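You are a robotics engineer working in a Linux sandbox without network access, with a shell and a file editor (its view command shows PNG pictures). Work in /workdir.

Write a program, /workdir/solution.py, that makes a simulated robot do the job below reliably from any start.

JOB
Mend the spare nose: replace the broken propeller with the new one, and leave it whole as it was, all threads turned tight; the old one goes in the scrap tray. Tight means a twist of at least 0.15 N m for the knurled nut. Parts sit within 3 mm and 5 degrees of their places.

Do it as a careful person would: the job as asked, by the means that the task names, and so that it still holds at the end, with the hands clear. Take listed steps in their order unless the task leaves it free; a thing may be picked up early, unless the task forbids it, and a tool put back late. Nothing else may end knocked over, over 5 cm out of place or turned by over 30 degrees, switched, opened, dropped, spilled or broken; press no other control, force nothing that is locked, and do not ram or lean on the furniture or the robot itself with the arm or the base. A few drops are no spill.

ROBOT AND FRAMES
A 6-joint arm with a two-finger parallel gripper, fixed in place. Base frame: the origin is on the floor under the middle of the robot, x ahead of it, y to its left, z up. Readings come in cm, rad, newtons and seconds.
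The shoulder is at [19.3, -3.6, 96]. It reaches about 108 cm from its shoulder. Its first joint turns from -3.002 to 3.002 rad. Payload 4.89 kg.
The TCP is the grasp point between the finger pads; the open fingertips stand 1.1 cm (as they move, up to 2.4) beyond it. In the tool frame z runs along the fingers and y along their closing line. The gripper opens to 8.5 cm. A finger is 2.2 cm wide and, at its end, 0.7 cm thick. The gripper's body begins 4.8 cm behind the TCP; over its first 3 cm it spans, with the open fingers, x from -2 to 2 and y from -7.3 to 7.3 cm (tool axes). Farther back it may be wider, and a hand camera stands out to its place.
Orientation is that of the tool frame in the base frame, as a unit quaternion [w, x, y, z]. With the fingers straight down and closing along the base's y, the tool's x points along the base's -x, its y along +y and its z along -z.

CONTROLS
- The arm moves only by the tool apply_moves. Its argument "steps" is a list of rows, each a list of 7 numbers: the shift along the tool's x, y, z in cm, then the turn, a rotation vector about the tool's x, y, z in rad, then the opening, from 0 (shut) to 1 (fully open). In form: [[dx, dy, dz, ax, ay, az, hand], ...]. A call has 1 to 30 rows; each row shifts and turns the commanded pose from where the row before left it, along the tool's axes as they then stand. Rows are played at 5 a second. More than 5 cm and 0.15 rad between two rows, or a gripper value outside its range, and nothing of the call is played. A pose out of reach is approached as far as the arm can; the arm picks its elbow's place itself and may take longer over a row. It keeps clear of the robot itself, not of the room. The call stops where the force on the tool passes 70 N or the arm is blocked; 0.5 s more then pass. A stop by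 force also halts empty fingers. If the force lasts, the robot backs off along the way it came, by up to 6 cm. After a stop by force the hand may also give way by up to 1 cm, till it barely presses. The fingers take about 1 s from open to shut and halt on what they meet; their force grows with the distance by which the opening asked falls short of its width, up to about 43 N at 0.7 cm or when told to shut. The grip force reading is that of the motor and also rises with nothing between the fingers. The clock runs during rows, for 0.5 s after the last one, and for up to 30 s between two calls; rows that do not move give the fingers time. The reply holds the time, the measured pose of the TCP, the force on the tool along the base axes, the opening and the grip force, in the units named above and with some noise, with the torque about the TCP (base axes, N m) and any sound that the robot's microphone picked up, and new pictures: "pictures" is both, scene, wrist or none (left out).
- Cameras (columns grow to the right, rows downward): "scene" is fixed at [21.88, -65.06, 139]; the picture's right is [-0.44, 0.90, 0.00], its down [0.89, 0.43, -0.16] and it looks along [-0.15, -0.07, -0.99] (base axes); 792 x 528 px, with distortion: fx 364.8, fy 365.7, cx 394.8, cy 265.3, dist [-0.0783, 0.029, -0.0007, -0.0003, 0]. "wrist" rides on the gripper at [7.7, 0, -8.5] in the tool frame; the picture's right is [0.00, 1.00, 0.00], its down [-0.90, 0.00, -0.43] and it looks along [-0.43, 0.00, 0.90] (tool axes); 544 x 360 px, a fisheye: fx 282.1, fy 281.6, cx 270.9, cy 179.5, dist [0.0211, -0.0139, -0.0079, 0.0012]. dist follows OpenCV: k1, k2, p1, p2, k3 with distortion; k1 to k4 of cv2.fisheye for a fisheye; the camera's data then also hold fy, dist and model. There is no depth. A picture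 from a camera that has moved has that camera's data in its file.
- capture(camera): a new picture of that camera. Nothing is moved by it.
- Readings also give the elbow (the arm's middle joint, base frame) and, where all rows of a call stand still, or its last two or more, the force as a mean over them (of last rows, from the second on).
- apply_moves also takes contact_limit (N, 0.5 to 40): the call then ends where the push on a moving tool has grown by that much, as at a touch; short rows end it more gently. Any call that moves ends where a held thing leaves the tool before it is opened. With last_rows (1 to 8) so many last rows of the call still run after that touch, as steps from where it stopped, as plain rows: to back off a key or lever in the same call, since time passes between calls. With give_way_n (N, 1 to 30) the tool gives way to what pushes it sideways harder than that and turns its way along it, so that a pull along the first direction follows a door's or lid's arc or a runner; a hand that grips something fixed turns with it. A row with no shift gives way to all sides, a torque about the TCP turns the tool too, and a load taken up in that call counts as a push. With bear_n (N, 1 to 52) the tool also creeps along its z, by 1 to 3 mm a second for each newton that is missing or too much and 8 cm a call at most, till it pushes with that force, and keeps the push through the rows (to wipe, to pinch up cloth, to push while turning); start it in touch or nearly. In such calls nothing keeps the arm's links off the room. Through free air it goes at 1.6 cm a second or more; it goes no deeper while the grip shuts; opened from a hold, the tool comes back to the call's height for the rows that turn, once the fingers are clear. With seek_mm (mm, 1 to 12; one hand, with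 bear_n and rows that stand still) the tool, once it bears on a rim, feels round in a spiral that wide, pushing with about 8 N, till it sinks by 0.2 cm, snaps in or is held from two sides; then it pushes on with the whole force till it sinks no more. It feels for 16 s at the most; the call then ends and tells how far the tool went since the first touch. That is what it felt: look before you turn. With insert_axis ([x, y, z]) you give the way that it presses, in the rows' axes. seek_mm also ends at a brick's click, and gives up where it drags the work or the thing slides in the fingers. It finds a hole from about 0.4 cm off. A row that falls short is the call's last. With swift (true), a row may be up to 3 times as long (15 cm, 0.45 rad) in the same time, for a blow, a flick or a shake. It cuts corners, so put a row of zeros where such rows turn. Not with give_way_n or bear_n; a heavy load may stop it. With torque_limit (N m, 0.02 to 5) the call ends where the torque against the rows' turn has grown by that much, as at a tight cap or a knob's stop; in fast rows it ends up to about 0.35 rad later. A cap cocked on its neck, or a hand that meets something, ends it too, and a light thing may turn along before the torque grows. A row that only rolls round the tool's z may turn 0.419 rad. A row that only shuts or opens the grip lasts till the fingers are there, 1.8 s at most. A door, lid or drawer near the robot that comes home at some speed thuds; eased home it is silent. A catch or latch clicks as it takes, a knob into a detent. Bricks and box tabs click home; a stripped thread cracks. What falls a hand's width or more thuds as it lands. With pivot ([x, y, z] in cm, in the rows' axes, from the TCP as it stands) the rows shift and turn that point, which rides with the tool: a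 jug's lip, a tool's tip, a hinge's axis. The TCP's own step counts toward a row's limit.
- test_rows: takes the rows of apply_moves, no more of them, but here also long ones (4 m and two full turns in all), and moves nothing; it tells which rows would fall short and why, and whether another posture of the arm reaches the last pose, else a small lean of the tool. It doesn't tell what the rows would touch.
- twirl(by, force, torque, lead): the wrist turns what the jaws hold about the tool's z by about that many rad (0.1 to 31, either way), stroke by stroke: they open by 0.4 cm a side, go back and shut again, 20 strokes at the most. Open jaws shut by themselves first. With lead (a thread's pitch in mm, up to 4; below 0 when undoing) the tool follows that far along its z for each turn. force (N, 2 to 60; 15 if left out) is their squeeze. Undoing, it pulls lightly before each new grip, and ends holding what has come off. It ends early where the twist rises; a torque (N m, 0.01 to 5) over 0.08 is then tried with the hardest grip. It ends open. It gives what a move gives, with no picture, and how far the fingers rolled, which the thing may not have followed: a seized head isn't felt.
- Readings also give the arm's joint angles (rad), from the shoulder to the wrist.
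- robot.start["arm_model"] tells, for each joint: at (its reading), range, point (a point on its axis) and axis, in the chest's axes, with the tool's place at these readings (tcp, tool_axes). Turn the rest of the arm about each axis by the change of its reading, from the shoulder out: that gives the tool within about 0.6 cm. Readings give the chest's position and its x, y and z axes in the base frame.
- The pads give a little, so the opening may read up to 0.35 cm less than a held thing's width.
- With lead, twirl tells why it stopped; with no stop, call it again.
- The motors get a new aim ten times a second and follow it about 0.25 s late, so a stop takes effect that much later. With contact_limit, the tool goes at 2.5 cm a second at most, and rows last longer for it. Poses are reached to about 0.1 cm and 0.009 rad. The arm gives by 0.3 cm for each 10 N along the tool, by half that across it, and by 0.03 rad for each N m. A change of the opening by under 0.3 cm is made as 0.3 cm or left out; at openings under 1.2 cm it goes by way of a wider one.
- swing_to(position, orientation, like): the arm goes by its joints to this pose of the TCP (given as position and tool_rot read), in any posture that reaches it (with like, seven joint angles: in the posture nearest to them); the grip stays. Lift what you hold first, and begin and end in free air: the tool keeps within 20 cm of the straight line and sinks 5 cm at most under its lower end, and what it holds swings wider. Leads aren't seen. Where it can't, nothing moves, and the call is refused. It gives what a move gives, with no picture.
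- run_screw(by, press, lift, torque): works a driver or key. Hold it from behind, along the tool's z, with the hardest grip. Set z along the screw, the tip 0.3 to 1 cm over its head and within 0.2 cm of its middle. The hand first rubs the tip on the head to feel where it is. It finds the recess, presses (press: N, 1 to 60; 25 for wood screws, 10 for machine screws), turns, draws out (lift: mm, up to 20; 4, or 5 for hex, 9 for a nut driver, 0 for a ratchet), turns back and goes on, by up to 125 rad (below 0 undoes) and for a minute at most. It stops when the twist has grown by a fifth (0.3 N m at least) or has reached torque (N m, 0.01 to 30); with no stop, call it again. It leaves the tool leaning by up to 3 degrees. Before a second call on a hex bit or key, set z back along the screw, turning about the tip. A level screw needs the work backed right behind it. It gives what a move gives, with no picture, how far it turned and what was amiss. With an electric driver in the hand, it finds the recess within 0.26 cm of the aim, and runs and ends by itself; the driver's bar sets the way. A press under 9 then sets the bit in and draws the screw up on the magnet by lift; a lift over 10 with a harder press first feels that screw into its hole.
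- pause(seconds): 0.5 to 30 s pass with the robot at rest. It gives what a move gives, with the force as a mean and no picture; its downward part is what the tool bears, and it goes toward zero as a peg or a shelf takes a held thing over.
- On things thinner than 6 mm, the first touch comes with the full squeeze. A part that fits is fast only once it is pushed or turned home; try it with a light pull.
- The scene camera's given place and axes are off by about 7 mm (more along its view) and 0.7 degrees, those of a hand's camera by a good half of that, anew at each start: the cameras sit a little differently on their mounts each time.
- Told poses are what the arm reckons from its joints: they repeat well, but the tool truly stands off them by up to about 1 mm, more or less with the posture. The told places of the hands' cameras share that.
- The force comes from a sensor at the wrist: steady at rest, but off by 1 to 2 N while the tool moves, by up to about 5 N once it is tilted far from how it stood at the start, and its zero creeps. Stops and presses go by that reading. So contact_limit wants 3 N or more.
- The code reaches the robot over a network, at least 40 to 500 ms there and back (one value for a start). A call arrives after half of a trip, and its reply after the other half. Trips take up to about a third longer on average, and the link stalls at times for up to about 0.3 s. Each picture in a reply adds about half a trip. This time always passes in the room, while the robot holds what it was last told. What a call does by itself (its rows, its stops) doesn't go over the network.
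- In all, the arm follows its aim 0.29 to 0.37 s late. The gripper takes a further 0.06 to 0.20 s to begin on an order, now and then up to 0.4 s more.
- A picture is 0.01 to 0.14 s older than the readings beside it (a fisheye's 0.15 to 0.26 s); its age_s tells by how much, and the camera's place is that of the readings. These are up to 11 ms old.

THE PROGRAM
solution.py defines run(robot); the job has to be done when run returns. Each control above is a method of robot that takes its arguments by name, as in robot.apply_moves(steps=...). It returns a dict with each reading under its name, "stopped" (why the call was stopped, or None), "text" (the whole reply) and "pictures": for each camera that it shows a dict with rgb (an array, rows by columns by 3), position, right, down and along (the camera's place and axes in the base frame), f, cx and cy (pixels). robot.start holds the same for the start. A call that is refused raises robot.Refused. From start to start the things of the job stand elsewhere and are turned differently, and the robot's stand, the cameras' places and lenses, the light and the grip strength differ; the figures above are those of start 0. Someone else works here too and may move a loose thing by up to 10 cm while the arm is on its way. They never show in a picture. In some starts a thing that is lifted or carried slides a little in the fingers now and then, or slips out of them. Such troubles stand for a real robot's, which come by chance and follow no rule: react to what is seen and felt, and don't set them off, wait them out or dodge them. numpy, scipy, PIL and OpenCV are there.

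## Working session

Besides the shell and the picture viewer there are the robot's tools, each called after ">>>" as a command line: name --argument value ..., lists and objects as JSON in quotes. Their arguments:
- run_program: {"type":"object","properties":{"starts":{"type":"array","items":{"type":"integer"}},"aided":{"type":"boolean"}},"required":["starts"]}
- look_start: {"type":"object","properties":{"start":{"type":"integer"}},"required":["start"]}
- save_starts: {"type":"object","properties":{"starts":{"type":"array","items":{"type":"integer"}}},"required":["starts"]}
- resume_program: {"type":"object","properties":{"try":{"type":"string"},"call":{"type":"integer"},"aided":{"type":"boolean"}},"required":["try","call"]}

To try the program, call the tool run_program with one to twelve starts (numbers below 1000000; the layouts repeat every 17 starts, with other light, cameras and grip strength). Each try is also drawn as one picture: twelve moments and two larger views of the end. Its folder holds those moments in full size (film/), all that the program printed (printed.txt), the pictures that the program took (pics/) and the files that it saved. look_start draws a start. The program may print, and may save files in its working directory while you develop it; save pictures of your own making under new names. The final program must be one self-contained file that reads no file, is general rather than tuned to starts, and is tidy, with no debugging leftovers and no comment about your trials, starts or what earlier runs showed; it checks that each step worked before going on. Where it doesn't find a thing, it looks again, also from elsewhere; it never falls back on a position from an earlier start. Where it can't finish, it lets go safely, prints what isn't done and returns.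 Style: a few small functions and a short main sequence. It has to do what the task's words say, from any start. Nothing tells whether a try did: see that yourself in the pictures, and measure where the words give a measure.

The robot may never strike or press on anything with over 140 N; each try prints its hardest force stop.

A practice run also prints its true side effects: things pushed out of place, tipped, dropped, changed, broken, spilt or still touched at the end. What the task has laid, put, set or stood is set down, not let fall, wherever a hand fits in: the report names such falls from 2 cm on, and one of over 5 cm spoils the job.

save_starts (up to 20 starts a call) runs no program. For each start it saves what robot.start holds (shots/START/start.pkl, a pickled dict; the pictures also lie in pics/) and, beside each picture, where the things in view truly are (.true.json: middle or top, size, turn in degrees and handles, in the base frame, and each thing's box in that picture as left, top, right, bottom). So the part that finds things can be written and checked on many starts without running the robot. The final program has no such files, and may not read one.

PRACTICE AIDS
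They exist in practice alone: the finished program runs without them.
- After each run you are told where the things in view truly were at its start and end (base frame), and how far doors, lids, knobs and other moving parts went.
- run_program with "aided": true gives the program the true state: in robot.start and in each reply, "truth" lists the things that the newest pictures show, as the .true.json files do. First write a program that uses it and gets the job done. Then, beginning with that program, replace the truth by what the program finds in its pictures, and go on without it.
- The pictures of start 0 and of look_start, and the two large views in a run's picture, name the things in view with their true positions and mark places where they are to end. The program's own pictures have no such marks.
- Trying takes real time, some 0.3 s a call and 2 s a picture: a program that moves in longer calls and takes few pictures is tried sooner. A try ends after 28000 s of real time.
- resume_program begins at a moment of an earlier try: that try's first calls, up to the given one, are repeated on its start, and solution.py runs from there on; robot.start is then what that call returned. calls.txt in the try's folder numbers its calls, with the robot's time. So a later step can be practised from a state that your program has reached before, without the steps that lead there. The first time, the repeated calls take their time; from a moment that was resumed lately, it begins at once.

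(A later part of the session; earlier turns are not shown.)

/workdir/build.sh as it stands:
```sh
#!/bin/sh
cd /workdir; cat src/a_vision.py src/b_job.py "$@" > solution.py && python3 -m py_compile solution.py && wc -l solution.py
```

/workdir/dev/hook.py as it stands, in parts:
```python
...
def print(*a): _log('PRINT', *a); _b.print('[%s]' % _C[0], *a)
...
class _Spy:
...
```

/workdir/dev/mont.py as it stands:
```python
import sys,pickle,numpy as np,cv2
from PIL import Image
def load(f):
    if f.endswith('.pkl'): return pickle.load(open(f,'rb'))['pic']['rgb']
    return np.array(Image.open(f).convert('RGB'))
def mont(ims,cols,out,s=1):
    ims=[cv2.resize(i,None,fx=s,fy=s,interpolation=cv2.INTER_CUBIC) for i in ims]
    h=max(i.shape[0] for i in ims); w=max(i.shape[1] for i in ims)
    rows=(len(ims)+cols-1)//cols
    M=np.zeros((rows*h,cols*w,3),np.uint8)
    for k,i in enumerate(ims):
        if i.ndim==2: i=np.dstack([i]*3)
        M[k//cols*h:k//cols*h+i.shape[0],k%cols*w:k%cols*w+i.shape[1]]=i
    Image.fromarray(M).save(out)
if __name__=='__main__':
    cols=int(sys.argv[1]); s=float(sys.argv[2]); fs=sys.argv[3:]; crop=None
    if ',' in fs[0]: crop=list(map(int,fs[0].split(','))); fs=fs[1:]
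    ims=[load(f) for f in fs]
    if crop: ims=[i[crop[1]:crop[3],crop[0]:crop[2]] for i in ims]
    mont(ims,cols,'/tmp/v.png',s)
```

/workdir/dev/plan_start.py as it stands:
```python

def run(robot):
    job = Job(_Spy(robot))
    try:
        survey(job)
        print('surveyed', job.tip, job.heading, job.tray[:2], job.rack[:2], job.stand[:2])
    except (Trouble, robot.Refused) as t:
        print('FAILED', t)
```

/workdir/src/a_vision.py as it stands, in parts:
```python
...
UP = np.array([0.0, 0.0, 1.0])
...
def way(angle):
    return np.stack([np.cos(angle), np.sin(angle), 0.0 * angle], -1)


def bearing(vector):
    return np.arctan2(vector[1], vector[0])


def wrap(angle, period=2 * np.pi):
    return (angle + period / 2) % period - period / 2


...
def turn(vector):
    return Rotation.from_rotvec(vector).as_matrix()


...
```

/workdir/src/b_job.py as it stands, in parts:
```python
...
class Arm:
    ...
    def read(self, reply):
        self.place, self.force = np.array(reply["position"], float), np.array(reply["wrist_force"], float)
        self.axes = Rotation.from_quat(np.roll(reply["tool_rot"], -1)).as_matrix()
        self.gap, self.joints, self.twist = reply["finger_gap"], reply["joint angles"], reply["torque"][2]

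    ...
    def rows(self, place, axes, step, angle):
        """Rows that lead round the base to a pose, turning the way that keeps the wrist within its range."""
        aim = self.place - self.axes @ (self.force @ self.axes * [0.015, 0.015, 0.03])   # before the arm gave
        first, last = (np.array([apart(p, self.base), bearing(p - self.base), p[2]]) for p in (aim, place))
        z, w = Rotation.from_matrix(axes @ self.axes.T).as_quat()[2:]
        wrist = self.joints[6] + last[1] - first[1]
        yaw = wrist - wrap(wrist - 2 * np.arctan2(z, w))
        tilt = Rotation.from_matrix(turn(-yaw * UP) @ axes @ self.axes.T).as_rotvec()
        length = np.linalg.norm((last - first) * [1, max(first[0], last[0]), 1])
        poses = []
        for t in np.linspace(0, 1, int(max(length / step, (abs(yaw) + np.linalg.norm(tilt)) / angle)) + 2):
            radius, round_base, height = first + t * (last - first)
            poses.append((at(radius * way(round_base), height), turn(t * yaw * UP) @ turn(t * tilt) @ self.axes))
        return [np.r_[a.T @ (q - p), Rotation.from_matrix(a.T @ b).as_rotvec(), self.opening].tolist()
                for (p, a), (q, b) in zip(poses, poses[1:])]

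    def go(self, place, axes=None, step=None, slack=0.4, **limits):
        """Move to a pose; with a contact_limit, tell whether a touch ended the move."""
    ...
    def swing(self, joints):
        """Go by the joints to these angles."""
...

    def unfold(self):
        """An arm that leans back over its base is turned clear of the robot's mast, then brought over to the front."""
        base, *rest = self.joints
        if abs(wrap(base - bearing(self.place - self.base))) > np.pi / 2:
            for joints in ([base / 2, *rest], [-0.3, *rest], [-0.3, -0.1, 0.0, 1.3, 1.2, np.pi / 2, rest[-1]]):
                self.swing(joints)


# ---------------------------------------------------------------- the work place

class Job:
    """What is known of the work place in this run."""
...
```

```bash
cd /workdir/runs; for n in 185 193 179 147; do echo == $n; head -9 040_start$n/log.txt | cut -c1-330; done; for n in 124 149 158 188; do echo == $n; head -3 040_start$n/log.txt | cut -c1-90; done; grep -c "leant\|hardest\|blocked" 040_*/log.txt
```

```text
== 185
FIND_NOSE 
  pic 1
  test would fall short: row 1, 2, 3 (row 1: the arm would meet the robot's body; short by 13.8 cm and 0.436 rad; ano
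  test would fall short: row 1, 2, 3 (row 1: the arm would meet the robot's body; short by 14.4 cm and 0.454 rad; ano
  test would fall short: row 1, 2, 3 (row 1: the arm would meet the robot's body; short by 14.9 cm and 0.471 rad; ano
  #5 apply 3.8 [-32.35, -70.04, 114.07] [-0.1, 0.2, 0.6] -0.01 8.51 q7 -2.2  out of reach, approached as far as the arm can: row 1 (row 1: the arm would meet the robot's body; short by 1.4 cm and 0.035 rad)
  #6 apply 5.1 [-32.27, -70.02, 114.09] [-0.6, 0.6, 0.6] 0.0 8.51 q7 -2.2  out of reach, approached as far as the arm can: row 1 (row 1: the arm would meet the robot's body; short by 3.7 cm and 0.105 rad)
PRINT FAILED the arm did not get there
== 193
FIND_NOSE 
  pic 1
  test would fall short: row 1, 2, 3 (row 1: the arm would meet the robot's body; short by 14.4 cm and 0.401 rad; ano
  test would fall short: row 1, 2, 3 (row 1: the arm would meet the robot's body; short by 15.3 cm and 0.436 rad; ano
  test would fall short: row 1, 2, 3 (row 1: the arm would meet the robot's body; short by 15.9 cm and 0.454 rad; ano
  #5 apply 1.9 [-34.6, -68.77, 114.32] [-0.4, -0.7, -0.6] 0.02 8.5 q7 -2.2  out of reach, approached as far as the arm can: row 2 (row 2: the arm would meet the robot's body; short by 3.6 cm and 0.105 rad)
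  #6 apply 2.9 [-34.61, -68.77, 114.34] [-0.3, -0.6, -0.4] 0.01 8.5 q7 -2.2  out of reach, approached as far as the arm can: row 1 (row 1: the arm would meet the robot's body; short by 3.8 cm and 0.105 rad)
PRINT FAILED the arm did not get there
== 179
FIND_NOSE 
  pic 1
  #3 apply 4.2 [15.37, -73.47, 111.92] [0.3, -0.7, 0.3] -0.02 8.51 q7 -0.1 
  pic 2
  #6 apply 6.8 [27.28, -73.44, 111.99] [-0.7, 0.0, 0.0] 0.01 8.51 q7 0.1 
  pic 3
  #9 apply 10.2 [20.59, -79.01, 102.05] [0.3, 0.3, -0.1] 0.01 8.51 q7 -1.1 
  pic 4
  #12 apply 14.7 [20.6, -79.04, 102.05] [0.5, 0.2, -0.3] 0.02 8.51 q7 0.6 
== 147
FIND_NOSE 
  pic 1
  #3 apply 4.6 [16.17, -69.7, 112.08] [-0.1, 0.0, -0.3] 0.0 8.53 q7 -0.1 
  pic 2
  #6 apply 7.7 [28.0, -69.36, 111.98] [-0.1, 0.0, -0.3] -0.02 8.53 q7 0.1 
  pic 3
  #9 apply 11.6 [23.32, -74.5, 103.42] [0.0, 0.1, -0.2] 0.0 8.53 q7 -1.1 
  pic 4
  #12 apply 16.4 [23.27, -74.52, 103.44] [0.3, 0.5, -0.3] 0.02 8.53 q7 0.6 
== 124
  #1 swing 1.9 [-32.79, -14.46, 117.63] [0.1, 0.5, 0.0] 0.03 8.5 q7 1.4 {'like': [0.6875, 
  #2 swing 4.0 [-27.44, 24.44, 117.59] [0.1, 0.7, 0.2] 0.01 8.5 q7 1.4 {'like': [-0.3, -1.
  #3 swing 6.6 [50.37, 0.31, 128.28] [0.1, 0.2, -0.3] 0.02 8.5 q7 1.4 {'like': [-0.3, -0.1
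== 149
  #1 swing 1.7 [-34.81, -11.55, 117.62] [0.0, -0.3, 0.6] 0.0 8.52 q7 1.2 {'like': [0.598, 
  #2 swing 4.8 [-28.52, 24.68, 117.65] [-0.3, -0.5, 0.2] 0.02 8.52 q7 1.2 {'like': [-0.3, 
  #3 swing 8.5 [50.29, 0.3, 128.28] [-0.1, -0.4, 0.0] 0.0 8.52 q7 1.2 {'like': [-0.3, -0.1
== 158
  #1 swing 2.7 [-31.08, -16.87, 117.59] [0.7, 0.2, 0.7] 0.01 8.53 q7 1.5 {'like': [0.759, 
  #2 swing 4.9 [-26.64, 24.13, 117.65] [0.3, -0.4, 0.6] 0.01 8.53 q7 1.5 {'like': [-0.3, -
  #3 swing 8.4 [50.34, 0.34, 128.29] [0.5, -1.0, 0.5] 0.0 8.53 q7 1.5 {'like': [-0.3, -0.1
== 188
  #1 swing 2.8 [-30.51, -17.39, 117.56] [0.5, 0.0, -0.3] 0.0 8.53 q7 1.6 {'like': [0.7795,
  #2 swing 6.0 [-26.52, 24.02, 117.6] [0.3, -0.4, 0.1] 0.0 8.53 q7 1.6 {'like': [-0.3, -1.
  #3 swing 8.7 [50.35, 0.25, 128.26] [0.3, 0.1, 0.2] 0.02 8.53 q7 1.6 {'like': [-0.3, -0.1
040_start124/log.txt:0
040_start141/log.txt:0
040_start147/log.txt:0
040_start149/log.txt:0
040_start156/log.txt:0
040_start158/log.txt:0
040_start179/log.txt:0
040_start185/log.txt:0
040_start188/log.txt:0
040_start193/log.txt:0
040_start198/log.txt:0
040_start199/log.txt:0
```

```bash
cd /workdir; cat > dev/plan_start2.py <<'E'

def run(robot):
    job = Job(_Spy(robot)); arm = job.arm
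    d = -1.6 - arm.joints[0]
    R = turn(d * UP)
    for dz in (0, -3, -6):
        for dr in (0, 1):
            p = arm.base + R @ (arm.place - arm.base) + dz * UP + dr * way(-1.45)
            print(dz, dr, robot.test_rows(steps=arm.rows(p, R @ arm.axes, 4, 0.14))['text'][:200])
    try:
        arm.swing([-1.6, *arm.joints[1:]])
        print('swung', arm.joints)
    except (Trouble, robot.Refused) as t:
        print('FAILED', t, arm.joints)
E
./build.sh dev/hook.py dev/plan_start2.py
```

```text
1013 solution.py
```

>>> run_program --starts '[185,193]' --aided true

```text
start 185: the program ran to its end; ended at 5 s after 7 calls; force stops 0; side effects: none; picture: runs/041_start185/film.png
truly, at the start (base frame, cm): new propeller middle [27.5, -71.4, 76.5], turned -45.0 degrees; spinner cone middle [20.4, -85.5, 86.8], turned -135.0 degrees; broken propeller middle [19.5, -86.4, 83.9], turned -135.0 degrees; scrap tray top [6.9, -97.5, 74.4], turned -130.0 degrees
truly, at the end (base frame, cm): new propeller middle [27.5, -71.4, 76.5], turned -45.0 degrees; spinner cone middle [20.4, -85.5, 86.8], turned -135.0 degrees; broken propeller middle [19.5, -86.4, 83.9], turned -135.0 degrees; scrap tray top [6.9, -97.5, 74.4], turned -130.0 degrees; scrap tray middle [6.9, -97.5, 75.3], turned -130.0 degrees
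[0] 0 0 every row is in reach
[0] 0 1 every row is in reach
[0] -3 0 every row is in reach
[0] -3 1 every row is in reach
[0] -6 0 every row is in reach
[0] -6 1 every row is in reach
[1] swung [-1.597, 0.929, 0.0, 0.192, 1.119, 1.578, -2.26]

start 193: the program ran to its end; ended at 3 s after 7 calls; force stops 0; side effects: none; picture: runs/041_start193/film.png
truly, at the start (base frame, cm): new propeller middle [27.5, -71.4, 76.5], turned -45.0 degrees; spinner cone middle [20.4, -85.5, 86.8], turned -135.0 degrees; broken propeller middle [19.5, -86.4, 83.9], turned -135.0 degrees; scrap tray top [12.5, -96.4, 74.4], turned -127.0 degrees
truly, at the end (base frame, cm): new propeller middle [27.5, -71.4, 76.5], turned -45.0 degrees; spinner cone middle [20.4, -85.5, 86.8], turned -135.0 degrees; broken propeller middle [19.5, -86.4, 83.9], turned -135.0 degrees; scrap tray top [12.5, -96.4, 74.4], turned -127.0 degrees; scrap tray middle [12.5, -96.4, 75.3], turned -127.0 degrees
[0] 0 0 every row is in reach
[0] 0 1 would fall short: row 8 (row 8: joint 3 at its end (1 is at the shoulder); short by 1.0 cm and 0.017 rad; no clear posture reaches the last pose from here; it does with the tool turned by [-0.262, 0.0
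[0] -3 0 every row is in reach
[0] -3 1 every row is in reach
[0] -6 0 every row is in reach
[0] -6 1 every row is in reach
[1] swung [-1.599, 1.002, 0.0, 0.042, 1.04, 1.576, -2.325]
```

```bash
cd /workdir; python3 - <<'E'
p='src/b_job.py'
s=open(p).read()
a=s.index("    def unfold(self):"); b=s.index("# ---------------------------------------------------------------- the work place")
new='''    def unfold(self):
        """Turn the arm away from the robot's mast; if it leans back over its base, bring it over to the front."""
        first = self.joints[0]
        folded = abs(wrap(first - bearing(self.place - self.base))) > np.pi / 2
        change = turn(((-0.3 if folded else np.clip(first, -1.6, 1.6)) - first) * UP)
        self.go(self.base + change @ (self.place - self.base), change @ self.axes, slack=5)
        if folded:
            self.swing([-0.3, -0.1, 0.0, 1.3, 1.2, np.pi / 2, self.joints[6]])


'''
s=s[:a]+new+s[b:]
old="""        z, w = Rotation.from_matrix(axes @ self.axes.T).as_quat()[2:]
"""
assert s.count(old)==1
s=s.replace(old,"""        last[1] = first[1] + wrap(last[1] - first[1])
"""+old)
open(p,'w').write(s)
E
./build.sh dev/hook.py dev/plan_start.py
```

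```text
1010 solution.py
```

>>> save_starts --starts '[205,206,207,209,210,213,215,217,218,219,221,222,224,226,227,230,232,234,235,236]'

```text
shots/205: start.pkl, pics/000_scene.true.json, pics/000_wrist.true.json
shots/206: start.pkl, pics/000_scene.true.json, pics/000_wrist.true.json
shots/207: start.pkl, pics/000_scene.true.json, pics/000_wrist.true.json
shots/209: start.pkl, pics/000_scene.true.json, pics/000_wrist.true.json
shots/210: start.pkl, pics/000_scene.true.json, pics/000_wrist.true.json
shots/213: start.pkl, pics/000_scene.true.json, pics/000_wrist.true.json
shots/215: start.pkl, pics/000_scene.true.json, pics/000_wrist.true.json
shots/217: start.pkl, pics/000_scene.true.json, pics/000_wrist.true.json
shots/218: start.pkl, pics/000_scene.true.json, pics/000_wrist.true.json
shots/219: start.pkl, pics/000_scene.true.json, pics/000_wrist.true.json
shots/221: start.pkl, pics/000_scene.true.json, pics/000_wrist.true.json
shots/222: start.pkl, pics/000_scene.true.json, pics/000_wrist.true.json
shots/224: start.pkl, pics/000_scene.true.json, pics/000_wrist.true.json
shots/226: start.pkl, pics/000_scene.true.json, pics/000_wrist.true.json
shots/227: start.pkl, pics/000_scene.true.json, pics/000_wrist.true.json
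shots/230: start.pkl, pics/000_scene.true.json, pics/000_wrist.true.json
shots/232: start.pkl, pics/000_scene.true.json, pics/000_wrist.true.json
shots/234: start.pkl, pics/000_scene.true.json, pics/000_wrist.true.json
shots/235: start.pkl, pics/000_scene.true.json, pics/000_wrist.true.json
shots/236: start.pkl, pics/000_scene.true.json, pics/000_wrist.true.json
```

>>> save_starts --starts '[238,239,241,243,244,247,248,249,251,252,253,255,256,258,260,261,264,265,266,268]'

```text
shots/238: start.pkl, pics/000_scene.true.json, pics/000_wrist.true.json
shots/239: start.pkl, pics/000_scene.true.json, pics/000_wrist.true.json
shots/241: start.pkl, pics/000_scene.true.json, pics/000_wrist.true.json
shots/243: start.pkl, pics/000_scene.true.json, pics/000_wrist.true.json
shots/244: start.pkl, pics/000_scene.true.json, pics/000_wrist.true.json
shots/247: start.pkl, pics/000_scene.true.json, pics/000_wrist.true.json
shots/248: start.pkl, pics/000_scene.true.json, pics/000_wrist.true.json
shots/249: start.pkl, pics/000_scene.true.json, pics/000_wrist.true.json
shots/251: start.pkl, pics/000_scene.true.json, pics/000_wrist.true.json
shots/252: start.pkl, pics/000_scene.true.json, pics/000_wrist.true.json
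shots/253: start.pkl, pics/000_scene.true.json, pics/000_wrist.true.json
shots/255: start.pkl, pics/000_scene.true.json, pics/000_wrist.true.json
shots/256: start.pkl, pics/000_scene.true.json, pics/000_wrist.true.json
shots/258: start.pkl, pics/000_scene.true.json, pics/000_wrist.true.json
shots/260: start.pkl, pics/000_scene.true.json, pics/000_wrist.true.json
shots/261: start.pkl, pics/000_scene.true.json, pics/000_wrist.true.json
shots/264: start.pkl, pics/000_scene.true.json, pics/000_wrist.true.json
shots/265: start.pkl, pics/000_scene.true.json, pics/000_wrist.true.json
shots/266: start.pkl, pics/000_scene.true.json, pics/000_wrist.true.json
shots/268: start.pkl, pics/000_scene.true.json, pics/000_wrist.true.json
```

>>> save_starts --starts '[269,270,272,273,275,277,278,281,282,283,285,286,287,289,290,292,294,295,298,299]'

```text
shots/269: start.pkl, pics/000_scene.true.json, pics/000_wrist.true.json
shots/270: start.pkl, pics/000_scene.true.json, pics/000_wrist.true.json
shots/272: start.pkl, pics/000_scene.true.json, pics/000_wrist.true.json
shots/273: start.pkl, pics/000_scene.true.json, pics/000_wrist.true.json
shots/275: start.pkl, pics/000_scene.true.json, pics/000_wrist.true.json
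shots/277: start.pkl, pics/000_scene.true.json, pics/000_wrist.true.json
shots/278: start.pkl, pics/000_scene.true.json, pics/000_wrist.true.json
shots/281: start.pkl, pics/000_scene.true.json, pics/000_wrist.true.json
shots/282: start.pkl, pics/000_scene.true.json, pics/000_wrist.true.json
shots/283: start.pkl, pics/000_scene.true.json, pics/000_wrist.true.json
shots/285: start.pkl, pics/000_scene.true.json, pics/000_wrist.true.json
shots/286: start.pkl, pics/000_scene.true.json, pics/000_wrist.true.json
shots/287: start.pkl, pics/000_scene.true.json, pics/000_wrist.true.json
shots/289: start.pkl, pics/000_scene.true.json, pics/000_wrist.true.json
shots/290: start.pkl, pics/000_scene.true.json, pics/000_wrist.true.json
shots/292: start.pkl, pics/000_scene.true.json, pics/000_wrist.true.json
shots/294: start.pkl, pics/000_scene.true.json, pics/000_wrist.true.json
shots/295: start.pkl, pics/000_scene.true.json, pics/000_wrist.true.json
shots/298: start.pkl, pics/000_scene.true.json, pics/000_wrist.true.json
shots/299: start.pkl, pics/000_scene.true.json, pics/000_wrist.true.json
```

```bash
cd /workdir; python3 /tmp/post.py | awk '$1>204 || $1 ~ /^\[/' | cut -c1-100
```

```text
205 1      [-1.87 -0.15  0.    1.67  1.51  1.57 -1.87] [  6.1  -44.72 116.  ] [ 5.99 -0.01 96.01]
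206 2      [-0.27 -0.02  0.    1.55  1.53  1.57 -0.27] [ 56.06   0.02 116.05] [ 6.01  0.01 95.99]
210 6 FLIP [ 1.21 -1.4   0.    1.18 -0.21  1.57  1.22] [-20.63 -32.89 117.58] [ 6.   -0.   96.01]
215 11      [-1.96  0.13  0.    1.54  1.67  1.57 -1.96] [ -2.02 -55.48 110.34] [ 6.   -0.01 96.01]
222 1      [-1.88  0.14  0.    1.6   1.74  1.57 -1.88] [  2.33 -56.   107.37] [ 6.01  0.   96.01]
224 3      [-1.86 -0.03  0.    1.68  1.66  1.57 -1.87] [  4.97 -49.73 110.92] [ 6.01  0.   96.01]
227 6 FLIP [ 1.22 -1.4   0.    1.18 -0.21  1.57  1.22] [-20.54 -32.96 117.58] [ 6.01 -0.01 96.  ]
241 3 FLIP [ 1.26 -1.4   0.    1.19 -0.21  1.57  1.26] [-18.91 -33.88 117.62] [ 5.99  0.01 95.99]
243 5      [-1.97  0.19  0.    1.52  1.71  1.57 -1.97] [ -3.94 -57.58 108.08] [ 5.99 -0.   95.99]
244 6      [-1.89 -0.13  0.    1.76  1.63  1.57 -1.89] [  4.9  -45.55 111.5 ] [ 6.01 -0.   96.02]
260 5      [-1.88 -0.2   0.    1.79  1.59  1.57 -1.88] [  6.21 -42.88 112.75] [ 6.   -0.01 96.  ]
261 6      [-2.    0.74  0.    0.8   1.54  1.57 -2.  ] [-14.44 -76.25 104.62] [ 6.   -0.   96.02]
269 14      [-1.86 -0.19  0.    1.78  1.59  1.57 -1.86] [  7.05 -43.23 112.96] [ 5.99 -0.01 96.  ]
270 15      [-1.99  0.04  0.    1.62  1.66  1.57 -1.99] [ -2.51 -51.75 110.63] [ 6.   -0.01 96.  ]
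278 6      [-2.    0.14  0.    1.44  1.58  1.57 -2.  ] [ -4.69 -55.88 113.43] [ 6.   -0.   95.99]
282 10      [-1.97 -0.05  0.    1.78  1.73  1.57 -1.97] [  0.25 -48.03 108.24] [ 6.02  0.01 96.  ]
285 13 FLIP [ 1.32 -1.4   0.    1.2  -0.2   1.57  1.32] [-16.63 -35.08 117.55] [ 6.01 -0.   96.  ]
287 15 FLIP [ 1.25 -1.4   0.    1.19 -0.21  1.57  1.25] [-19.4  -33.64 117.62] [ 6.01  0.02 96.01]
289 0 FLIP [ 1.24 -1.39  0.    1.19 -0.21  1.57  1.24] [-19.78 -33.38 117.62] [ 6. -0. 96.]
292 3      [-1.94 -0.05  0.    1.7   1.65  1.57 -1.94] [  1.63 -48.67 111.13] [ 6.01 -0.   96.01]
[-2.32 -0.3   0.    0.06  1.05  1.57 -2.32] [-0.27  0.99  0.    1.96  1.76  1.57 -0.27] 141
[(188, 1, True, [np.float64(6.0)]), (241, 1, True, [np.float64(7.5)]), (285, 1, True, [np.float64(6.
[[ -31.43  -67.88    0.  ]
 [ -83.19  -15.3     0.  ]
 [-136.32   36.55    0.  ]] [[-20.46  46.22  75.  ]
 [ 33.08 114.34  75.  ]]
```

```bash
cd /workdir; python3 - <<'E'
import pickle,json,glob,numpy as np,cv2
from PIL import Image
best=[]
for d in glob.glob('shots/*'):
    t=json.load(open(d+'/pics/000_scene.true.json'))
    t=t if isinstance(t,list) else t.get('things',t)
    for x in t:
        if 'propeller leaflet' in x['name']:
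            b=[v for k,v in x.items() if 'box' in k][0]
            if b[0]>2 and b[1]>2 and b[2]<790 and b[3]<526: best.append(((b[2]-b[0])*(b[3]-b[1]),d,b))
best.sort(reverse=True); print(best[:4])
ims=[]
for a,d,b in best[:2]:
    im=np.array(Image.open(d+'/pics/000_scene.png').convert('RGB'))[int(b[1]):int(b[3]),int(b[0]):int(b[2])]
    ims.append(cv2.resize(im,(760,int(760*im.shape[0]/im.shape[1])),interpolation=cv2.INTER_CUBIC))
h=max(i.shape[0] for i in ims)
Image.fromarray(np.hstack([np.pad(i,((0,h-i.shape[0]),(0,0),(0,0))) for i in ims])).save('/tmp/v.png')
E
./build.sh dev/hook.py
```

```text
[]
1002 solution.pyTraceback (most recent call last):
  File "<stdin>", line 16, in <module>
ValueError: max() iterable argument is empty
```

View /tmp/v.png

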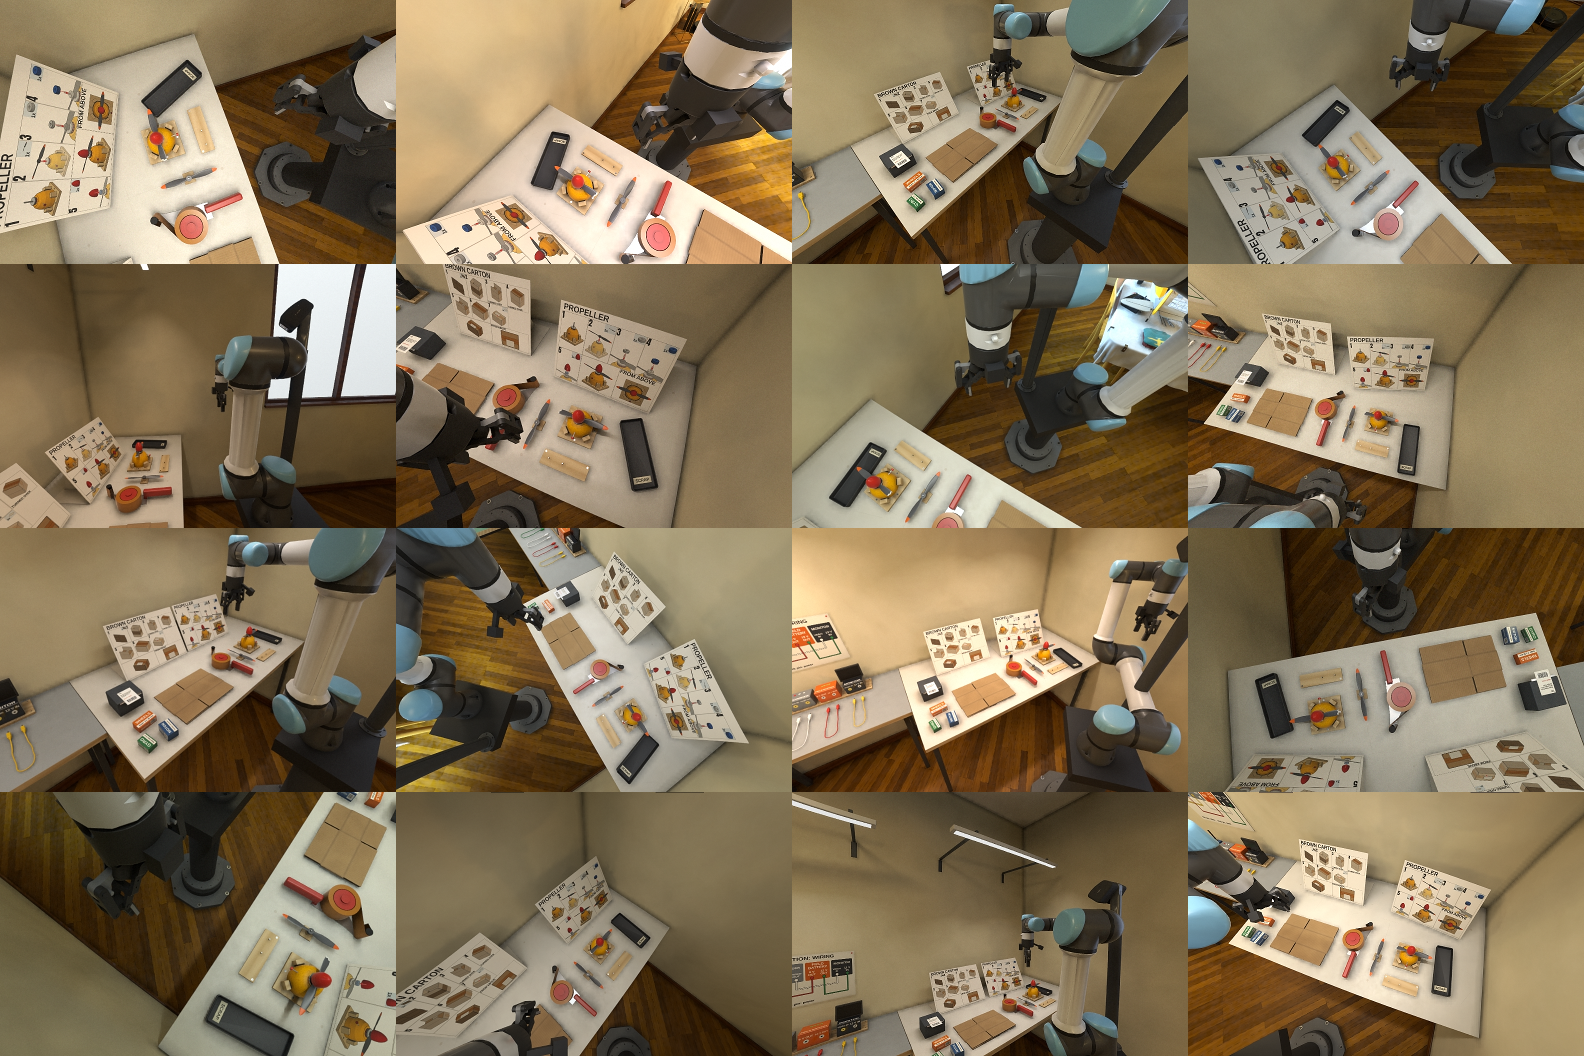

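```bash
cd /workdir; python3 dev/mont.py 1 3.2 310,60,600,310 shots/5/pics/000_scene.png
```

```text
(no output)
```

View /tmp/v.png

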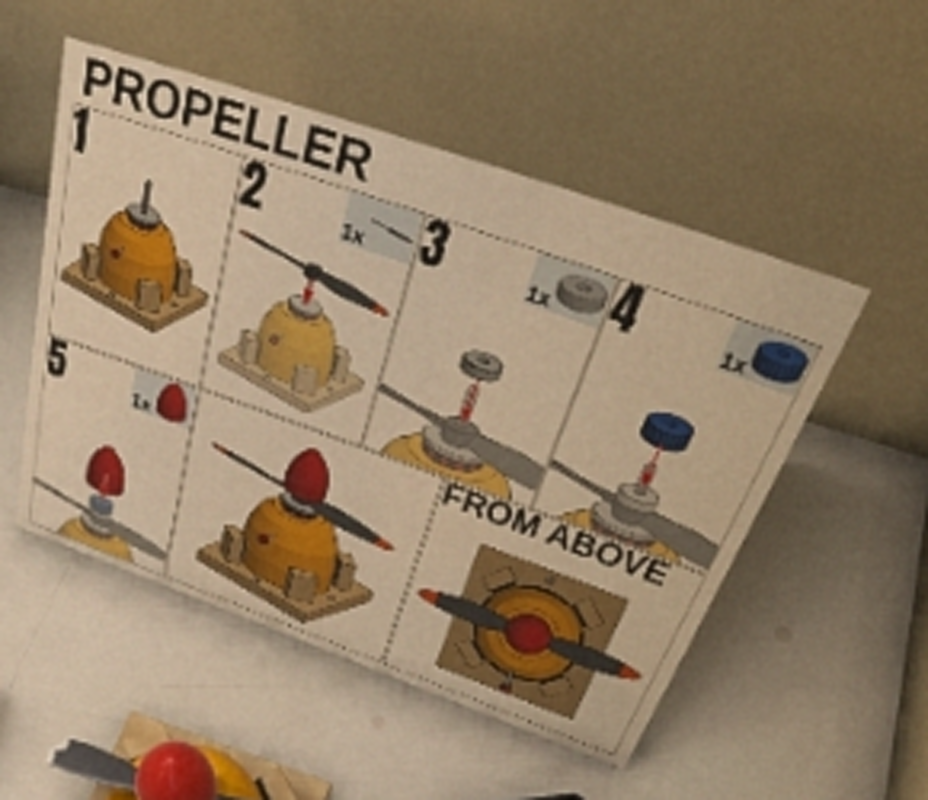

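>>> run_program --starts '[185,193,149,188,241,261,282,206,285,289,179,158]' --aided true

```text
start 185: the program ran to its end; ended at 991 s after 329 calls; force stops 0; side effects: none; picture: runs/045_start185/film.png
truly, at the start (base frame, cm): new propeller middle [27.5, -71.4, 76.5], turned -45.0 degrees; spinner cone middle [20.4, -85.5, 86.8], turned -135.0 degrees; broken propeller middle [19.5, -86.4, 83.9], turned -135.0 degrees; scrap tray top [6.9, -97.5, 74.4], turned -130.0 degrees
truly, at the end (base frame, cm): new propeller middle [20.4, -85.5, 83.9], turned -136.0 degrees; spinner cone middle [20.4, -85.5, 86.8], turned -135.0 degrees; broken propeller middle [6.3, -97.3, 74.9], turned -39.0 degrees; scrap tray top [6.9, -97.5, 74.4], turned -130.0 degrees; red tape gun middle [37.2, -62.1, 76.9], turned -43.0 degrees; scrap tray middle [6.9, -97.5, 75.3], turned -130.0 degrees
truly, parts that move: brown carton right wall turns from 90 (shut) to 0 (open) degrees: 2 at the start, 2 to 2 on the way, 2 at the end; brown carton right top flap turns from 90 (shut) to 0 (open) degrees: -0 at the start, -0 to -0 on the way, -0 at the end; brown carton right bottom flap turns from 90 (shut) to 0 (open) degrees: -0 at the start, -0 to -0 on the way, -0 at the end; brown carton back wall turns from 90 (shut) to 0 (open) degrees: 178 at the start, 178 to 178 on the way, 178 at the end; brown carton back top flap turns from 90 (shut) to 0 (open) degrees: 0 at the start, 0 to 0 on the way, 0 at the end; brown carton back bottom flap turns from 90 (shut) to 0 (open) degrees: 0 at the start, 0 to 0 on the way, 0 at the end
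[325] The nose is mended.

start 193: the program ran to its end; ended at 877 s after 324 calls; force stops 0; side effects: none; picture: runs/045_start193/film.png
truly, at the start (base frame, cm): new propeller middle [27.5, -71.4, 76.5], turned -45.0 degrees; spinner cone middle [20.4, -85.5, 86.8], turned -135.0 degrees; broken propeller middle [19.5, -86.4, 83.9], turned -135.0 degrees; scrap tray top [12.5, -96.4, 74.4], turned -127.0 degrees
truly, at the end (base frame, cm): new propeller middle [20.4, -85.4, 83.9], turned -135.0 degrees; spinner cone middle [20.4, -85.5, 86.8], turned -135.0 degrees; broken propeller middle [11.9, -96.1, 74.9], turned -36.0 degrees; scrap tray top [12.5, -96.4, 74.4], turned -127.0 degrees; red tape gun middle [37.2, -62.1, 76.9], turned -43.0 degrees; scrap tray middle [12.5, -96.4, 75.3], turned -127.0 degrees
truly, parts that move: brown carton right wall turns from 90 (shut) to 0 (open) degrees: 2 at the start, 2 to 2 on the way, 2 at the end; brown carton right top flap turns from 90 (shut) to 0 (open) degrees: -0 at the start, -0 to -0 on the way, -0 at the end; brown carton right bottom flap turns from 90 (shut) to 0 (open) degrees: -0 at the start, -0 to -0 on the way, -0 at the end; brown carton back wall turns from 90 (shut) to 0 (open) degrees: 178 at the start, 178 to 178 on the way, 178 at the end; brown carton back top flap turns from 90 (shut) to 0 (open) degrees: 0 at the start, 0 to 0 on the way, 0 at the end; brown carton back bottom flap turns from 90 (shut) to 0 (open) degrees: 0 at the start, 0 to 0 on the way, 0 at the end
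[320] The nose is mended.

start 149: the program ran to its end; ended at 967 s after 282 calls; force stops 0; side effects: prop spinner on the floor; picture: runs/045_start149/film.png
truly, at the start (base frame, cm): new propeller middle [24.0, -60.7, 76.5], turned -45.0 degrees; spinner cone middle [16.9, -74.9, 86.8], turned -135.0 degrees; broken propeller middle [15.9, -75.8, 83.9], turned -135.0 degrees; scrap tray top [-2.5, -84.4, 74.4], turned -139.0 degrees
truly, at the end (base frame, cm): new propeller middle [16.9, -74.9, 83.9], turned -134.0 degrees; knurled nut middle [16.9, -74.9, 85.6], turned 44.0 degrees; spinner cone middle [-49.6, -26.7, 1.7], turned 2.0 degrees; broken propeller middle [-3.4, -83.9, 74.9], turned -49.0 degrees; red tape gun middle [33.7, -51.5, 76.9], turned -43.0 degrees; scrap tray middle [-2.5, -84.4, 75.3], turned -139.0 degrees
truly, parts that move: brown carton right wall turns from 90 (shut) to 0 (open) degrees: 2 at the start, 2 to 2 on the way, 2 at the end; brown carton right top flap turns from 90 (shut) to 0 (open) degrees: -0 at the start, -0 to -0 on the way, -0 at the end; brown carton right bottom flap turns from 90 (shut) to 0 (open) degrees: -0 at the start, -0 to -0 on the way, -0 at the end; brown carton back wall turns from 90 (shut) to 0 (open) degrees: 178 at the start, 178 to 178 on the way, 178 at the end; brown carton back top flap turns from 90 (shut) to 0 (open) degrees: 0 at the start, 0 to 0 on the way, 0 at the end; brown carton back bottom flap turns from 90 (shut) to 0 (open) degrees: 0 at the start, 0 to 0 on the way, 0 at the end; brown carton left bottom flap turns from 90 (shut) to 0 (open) degrees: 0 at the start, 0 to 0 on the way, 0 at the end; brown carton left wall turns from 90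 (shut) to 0 (open) degrees: 2 at the start, 2 to 2 on the way, 2 at the end
[244] spinner cone: the arm did not get there
[245] spinner cone: it slipped out of the fingers
[279] Stopped: the spinner cone is nowhere to be seen. Not done: snap the cone on

start 188: the program ran to its end; ended at 896 s after 265 calls; force stops 0; side effects: none; picture: runs/045_start188/film.png
truly, at the start (base frame, cm): new propeller middle [31.0, -53.7, 76.5], turned -45.0 degrees; spinner cone middle [24.0, -67.8, 86.8], turned -135.0 degrees; broken propeller middle [23.0, -68.8, 83.9], turned -135.0 degrees; scrap tray top [9.8, -77.5, 74.4], turned -114.0 degrees
truly, at the end (base frame, cm): new propeller middle [23.9, -67.8, 83.9], turned -134.0 degrees; spinner cone middle [24.0, -67.8, 86.8], turned -136.0 degrees; broken propeller middle [8.9, -77.6, 74.9], turned -23.0 degrees; scrap tray top [9.8, -77.5, 74.4], turned -114.0 degrees; red tape gun middle [40.8, -44.4, 76.9], turned -43.0 degrees; scrap tray middle [9.8, -77.5, 75.3], turned -114.0 degrees; propeller leaflet middle [43.2, -86.0, 87.3], turned -136.0 degrees
truly, parts that move: brown carton right wall turns from 90 (shut) to 0 (open) degrees: 2 at the start, 2 to 2 on the way, 2 at the end; brown carton right top flap turns from 90 (shut) to 0 (open) degrees: -0 at the start, -0 to -0 on the way, -0 at the end; brown carton right bottom flap turns from 90 (shut) to 0 (open) degrees: -0 at the start, -0 to -0 on the way, -0 at the end; brown carton back wall turns from 90 (shut) to 0 (open) degrees: 178 at the start, 178 to 178 on the way, 178 at the end; brown carton back top flap turns from 90 (shut) to 0 (open) degrees: 0 at the start, 0 to 0 on the way, 0 at the end; brown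 carton back bottom flap turns from 90 (shut) to 0 (open) degrees: 0 at the start, 0 to 0 on the way, 0 at the end
[262] The nose is mended.

start 241: the program ran to its end; ended at 882 s after 325 calls; force stops 0; side effects: none; picture: runs/045_start241/film.png
truly, at the start (base frame, cm): new propeller middle [27.5, -71.4, 76.5], turned -45.0 degrees; spinner cone middle [20.4, -85.5, 86.8], turned -135.0 degrees; broken propeller middle [19.5, -86.4, 83.9], turned -135.0 degrees; scrap tray top [-1.1, -94.4, 74.4], turned -124.0 degrees
truly, at the end (base frame, cm): new propeller middle [20.4, -85.5, 83.9], turned -135.0 degrees; spinner cone middle [20.4, -85.5, 86.8], turned -122.0 degrees; broken propeller middle [-2.0, -93.8, 74.9], turned -33.0 degrees; scrap tray top [-1.1, -94.4, 74.4], turned -124.0 degrees; red tape gun middle [37.2, -62.1, 76.9], turned -43.0 degrees; propeller leaflet middle [36.0, -103.8, 87.3], turned -133.0 degrees
truly, parts that move: brown carton right wall turns from 90 (shut) to 0 (open) degrees: 2 at the start, 2 to 2 on the way, 2 at the end; brown carton right top flap turns from 90 (shut) to 0 (open) degrees: -0 at the start, -0 to -0 on the way, -0 at the end; brown carton right bottom flap turns from 90 (shut) to 0 (open) degrees: -0 at the start, -0 to -0 on the way, -0 at the end; brown carton back wall turns from 90 (shut) to 0 (open) degrees: 178 at the start, 178 to 178 on the way, 178 at the end; brown carton back top flap turns from 90 (shut) to 0 (open) degrees: 0 at the start, 0 to 0 on the way, 0 at the end; brown carton back bottom flap turns from 90 (shut) to 0 (open) degrees: 0 at the start, 0 to 0 on the way, 0 at the end
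[321] The nose is mended.

start 261: the program ran to its end; ended at 517 s after 208 calls; force stops 0; side effects: none; picture: runs/045_start261/film.png
truly, at the start (base frame, cm): new propeller middle [27.5, -71.4, 76.5], turned -45.0 degrees; spinner cone middle [20.4, -85.5, 86.8], turned -135.0 degrees; broken propeller middle [19.5, -86.4, 83.9], turned -135.0 degrees; scrap tray top [12.5, -96.4, 74.4], turned -127.0 degrees
truly, at the end (base frame, cm): new propeller middle [27.5, -71.4, 76.5], turned -45.0 degrees; thick washer middle [11.2, -78.6, 74.9], turned -135.0 degrees; knurled nut middle [13.4, -73.5, 75.3], turned 45.0 degrees; spinner cone middle [5.6, -79.7, 77.1], turned -135.0 degrees; broken propeller middle [19.5, -86.4, 83.9], turned -135.0 degrees; scrap tray top [12.5, -96.4, 74.4], turned -127.0 degrees; red tape gun middle [37.2, -62.1, 76.9], turned -43.0 degrees; scrap tray middle [12.5, -96.4, 75.3], turned -127.0 degrees
truly, parts that move: brown carton right wall turns from 90 (shut) to 0 (open) degrees: 2 at the start, 2 to 2 on the way, 2 at the end; brown carton right top flap turns from 90 (shut) to 0 (open) degrees: -0 at the start, -0 to -0 on the way, -0 at the end; brown carton right bottom flap turns from 90 (shut) to 0 (open) degrees: -0 at the start, -0 to -0 on the way, -0 at the end; brown carton back wall turns from 90 (shut) to 0 (open) degrees: 178 at the start, 178 to 178 on the way, 178 at the end; brown carton back top flap turns from 90 (shut) to 0 (open) degrees: 0 at the start, 0 to 0 on the way, 0 at the end; brown carton back bottom flap turns from 90 (shut) to 0 (open) degrees: 0 at the start, 0 to 0 on the way, 0 at the end
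[119] washer: it slipped out of the fingers
[138] washer: something is in the way of the fingers
[204] Stopped: the washer is nowhere to be seen. Not done: take the washer off; lay the broken propeller in the scrap tray; fit the new propeller; fit the washer; tighten the nut; snap the cone on

start 282: the program ran to its end; ended at 856 s after 263 calls; force stops 0; side effects: none; picture: runs/045_start282/film.png
truly, at the start (base frame, cm): new propeller middle [34.6, -57.2, 76.5], turned -45.0 degrees; spinner cone middle [27.5, -71.4, 86.8], turned -135.0 degrees; broken propeller middle [26.5, -72.3, 83.9], turned -135.0 degrees; scrap tray top [9.9, -75.3, 74.4], turned -144.0 degrees; scrap tray middle [9.9, -75.3, 75.3], turned -144.0 degrees
truly, at the end (base frame, cm): new propeller middle [27.5, -71.4, 83.9], turned -135.0 degrees; spinner cone middle [27.5, -71.4, 86.8], turned -135.0 degrees; broken propeller middle [8.9, -75.0, 74.9], turned -54.0 degrees; scrap tray top [9.9, -75.3, 74.4], turned -144.0 degrees; red tape gun middle [44.3, -48.0, 76.9], turned -43.0 degrees; scrap tray middle [9.9, -75.3, 75.3], turned -144.0 degrees; propeller leaflet middle [49.0, -85.8, 87.3], turned -140.0 degrees
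truly, parts that move: brown carton right wall turns from 90 (shut) to 0 (open) degrees: 2 at the start, 2 to 2 on the way, 2 at the end; brown carton right top flap turns from 90 (shut) to 0 (open) degrees: -0 at the start, -0 to -0 on the way, -0 at the end; brown carton right bottom flap turns from 90 (shut) to 0 (open) degrees: -0 at the start, -0 to -0 on the way, -0 at the end; brown carton back wall turns from 90 (shut) to 0 (open) degrees: 178 at the start, 178 to 178 on the way, 178 at the end; brown carton back top flap turns from 90 (shut) to 0 (open) degrees: 0 at the start, 0 to 0 on the way, 0 at the end; brown carton back bottom flap turns from 90 (shut) to 0 (open) degrees: 0 at the start, 0 to 0 on the way, 0 at the end
[260] The nose is mended.

start 206: the program ran to its end; ended at 891 s after 265 calls; force stops 0; side effects: none; picture: runs/045_start206/film.png
truly, at the start (base frame, cm): new propeller middle [59.9, -31.0, 76.5], turned 0.0 degrees; spinner cone middle [64.9, -46.0, 86.8], turned -90.0 degrees; broken propeller middle [64.9, -47.3, 83.9], turned -90.0 degrees; scrap tray top [62.9, -69.5, 74.4], turned -90.0 degrees; brown carton back wall middle [57.4, 4.3, 75.0], turned to 178.0 degrees (shut 90.0, open 0.0); brown carton back bottom flap middle [49.5, 4.3, 75.0], turned to 0.0 degrees (shut 90.0, open 0.0); brown carton back top flap middle [65.3, 4.3, 75.0], turned to 0.0 degrees (shut 90.0, open 0.0); red tape gun middle [60.3, -17.6, 76.9], turned 2.0 degrees
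truly, at the end (base frame, cm): new propeller middle [64.9, -45.9, 83.9], turned -90.0 degrees; spinner cone middle [64.9, -46.0, 86.8], turned -90.0 degrees; broken propeller middle [62.1, -70.0, 74.9], turned 2.0 degrees; scrap tray top [62.9, -69.5, 74.4], turned -90.0 degrees; red tape gun middle [60.3, -17.6, 76.9], turned 2.0 degrees; propeller leaflet middle [89.2, -51.0, 87.3], turned -95.0 degrees
truly, parts that move: brown carton back wall turns from 90 (shut) to 0 (open) degrees: 178 at the start, 178 to 178 on the way, 178 at the end; brown carton back bottom flap turns from 90 (shut) to 0 (open) degrees: 0 at the start, 0 to 0 on the way, 0 at the end; brown carton back top flap turns from 90 (shut) to 0 (open) degrees: 0 at the start, 0 to 0 on the way, 0 at the end; brown carton right wall turns from 90 (shut) to 0 (open) degrees: 2 at the start, 2 to 2 on the way, 2 at the end; brown carton right top flap turns from 90 (shut) to 0 (open) degrees: -0 at the start, -0 to -0 on the way, -0 at the end; brown carton right bottom flap turns from 90 (shut) to 0 (open) degrees: -0 at the start, -0 to -0 on the way, -0 at the end
[262] The nose is mended.

start 285: the program ran to its end; ended at 860 s after 276 calls; force stops 0; side effects: none; picture: runs/045_start285/film.png
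truly, at the start (base frame, cm): new propeller middle [24.0, -60.7, 76.5], turned -45.0 degrees; spinner cone middle [16.9, -74.9, 86.8], turned -135.0 degrees; broken propeller middle [15.9, -75.8, 83.9], turned -135.0 degrees; scrap tray top [-2.5, -84.4, 74.4], turned -139.0 degrees
truly, at the end (base frame, cm): new propeller middle [16.9, -74.9, 83.9], turned -135.0 degrees; spinner cone middle [16.9, -74.9, 86.8], turned -135.0 degrees; broken propeller middle [-3.3, -84.1, 74.9], turned -50.0 degrees; scrap tray top [-2.5, -84.4, 74.4], turned -139.0 degrees; red tape gun middle [33.7, -51.5, 76.9], turned -43.0 degrees; scrap tray middle [-2.5, -84.4, 75.3], turned -139.0 degrees
truly, parts that move: brown carton left top flap turns from 90 (shut) to 0 (open) degrees: 0 at the start, 0 to 0 on the way, 0 at the end; brown carton front top flap turns from 90 (shut) to 0 (open) degrees: 0 at the start, 0 to 0 on the way, 0 at the end; brown carton back top flap turns from 90 (shut) to 0 (open) degrees: 0 at the start, 0 to 0 on the way, 0 at the end; brown carton left wall turns from 90 (shut) to 0 (open) degrees: 2 at the start, 2 to 2 on the way, 2 at the end; brown carton back wall turns from 90 (shut) to 0 (open) degrees: 178 at the start, 178 to 178 on the way, 178 at the end; brown carton left bottom flap turns from 90 (shut) to 0 (open) degrees: 0 at the start, 0 to 0 on the way, 0 at the end; brown carton right wall turns from 90 (shut) to 0 (open) degrees: 2 at the start, 2 to 2 on the way, 2 at the end; brown carton right top flap turns from 90 (shut) to 0 (open) degrees: -0 at the start, -0 to -0 on the way, -0 at the end
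[273] The nose is mended.

start 289: the program ran to its end; ended at 920 s after 290 calls; force stops 0; side effects: none; picture: runs/045_start289/film.png
truly, at the start (base frame, cm): new propeller middle [27.5, -64.3, 76.5], turned -45.0 degrees; spinner cone middle [20.4, -78.4, 86.8], turned -135.0 degrees; broken propeller middle [19.5, -79.4, 83.9], turned -135.0 degrees; scrap tray top [0.9, -84.6, 74.4], turned -109.0 degrees
truly, at the end (base frame, cm): new propeller middle [20.5, -78.4, 83.9], turned -135.0 degrees; spinner cone middle [20.4, -78.4, 86.8], turned -134.0 degrees; broken propeller middle [0.0, -84.5, 74.9], turned -19.0 degrees; scrap tray top [0.9, -84.6, 74.4], turned -109.0 degrees; red tape gun middle [37.2, -55.1, 76.9], turned -43.0 degrees; scrap tray middle [0.9, -84.6, 75.3], turned -109.0 degrees
truly, parts that move: brown carton right wall turns from 90 (shut) to 0 (open) degrees: 2 at the start, 2 to 2 on the way, 2 at the end; brown carton right bottom flap turns from 90 (shut) to 0 (open) degrees: -0 at the start, -0 to -0 on the way, -0 at the end; brown carton back wall turns from 90 (shut) to 0 (open) degrees: 178 at the start, 178 to 178 on the way, 178 at the end; brown carton back top flap turns from 90 (shut) to 0 (open) degrees: 0 at the start, 0 to 0 on the way, 0 at the end; brown carton back bottom flap turns from 90 (shut) to 0 (open) degrees: 0 at the start, 0 to 0 on the way, 0 at the end; brown carton right top flap turns from 90 (shut) to 0 (open) degrees: -0 at the start, -0 to -0 on the way, -0 at the end
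[287] The nose is mended.

start 179: the program ran to its end; ended at 917 s after 311 calls; force stops 0; side effects: none; picture: runs/045_start179/film.png
truly, at the start (base frame, cm): new propeller middle [27.5, -71.4, 76.5], turned -45.0 degrees; spinner cone middle [20.4, -85.5, 86.8], turned -135.0 degrees; broken propeller middle [19.5, -86.4, 83.9], turned -135.0 degrees; scrap tray top [1.2, -92.2, 74.4], turned -120.0 degrees
truly, at the end (base frame, cm): new propeller middle [20.4, -85.5, 83.9], turned -135.0 degrees; spinner cone middle [20.4, -85.5, 86.8], turned -136.0 degrees; broken propeller middle [0.4, -91.7, 74.9], turned -30.0 degrees; red tape gun middle [37.2, -62.1, 76.9], turned -43.0 degrees; scrap tray middle [1.2, -92.2, 75.3], turned -120.0 degrees
truly, parts that move: brown carton right wall turns from 90 (shut) to 0 (open) degrees: 2 at the start, 2 to 2 on the way, 2 at the end; brown carton right top flap turns from 90 (shut) to 0 (open) degrees: -0 at the start, -0 to -0 on the way, -0 at the end; brown carton right bottom flap turns from 90 (shut) to 0 (open) degrees: -0 at the start, -0 to -0 on the way, -0 at the end; brown carton back wall turns from 90 (shut) to 0 (open) degrees: 178 at the start, 178 to 178 on the way, 178 at the end; brown carton back top flap turns from 90 (shut) to 0 (open) degrees: 0 at the start, 0 to 0 on the way, 0 at the end; brown carton back bottom flap turns from 90 (shut) to 0 (open) degrees: 0 at the start, 0 to 0 on the way, 0 at the end
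[307] The nose is mended.

start 158: the program ran to its end; ended at 882 s after 259 calls; force stops 0; side effects: none; picture: runs/045_start158/film.png
truly, at the start (base frame, cm): new propeller middle [31.0, -53.7, 76.5], turned -45.0 degrees; spinner cone middle [24.0, -67.8, 86.8], turned -135.0 degrees; broken propeller middle [23.0, -68.8, 83.9], turned -135.0 degrees; scrap tray top [6.9, -82.3, 74.4], turned -107.0 degrees
truly, at the end (base frame, cm): new propeller middle [24.0, -67.9, 83.9], turned -135.0 degrees; spinner cone middle [24.0, -67.8, 86.8], turned -135.0 degrees; broken propeller middle [5.7, -82.4, 74.9], turned -16.0 degrees; scrap tray top [6.9, -82.3, 74.4], turned -107.0 degrees; red tape gun middle [40.8, -44.4, 76.9], turned -43.0 degrees; propeller leaflet middle [39.7, -86.8, 87.3], turned -138.0 degrees
truly, parts that move: brown carton right wall turns from 90 (shut) to 0 (open) degrees: 2 at the start, 2 to 2 on the way, 2 at the end; brown carton right top flap turns from 90 (shut) to 0 (open) degrees: -0 at the start, -0 to -0 on the way, -0 at the end; brown carton right bottom flap turns from 90 (shut) to 0 (open) degrees: -0 at the start, -0 to -0 on the way, -0 at the end; brown carton back wall turns from 90 (shut) to 0 (open) degrees: 178 at the start, 178 to 178 on the way, 178 at the end; brown carton back top flap turns from 90 (shut) to 0 (open) degrees: 0 at the start, 0 to 0 on the way, 0 at the end; brown carton back bottom flap turns from 90 (shut) to 0 (open) degrees: 0 at the start, 0 to 0 on the way, 0 at the end
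[256] The nose is mended.
```

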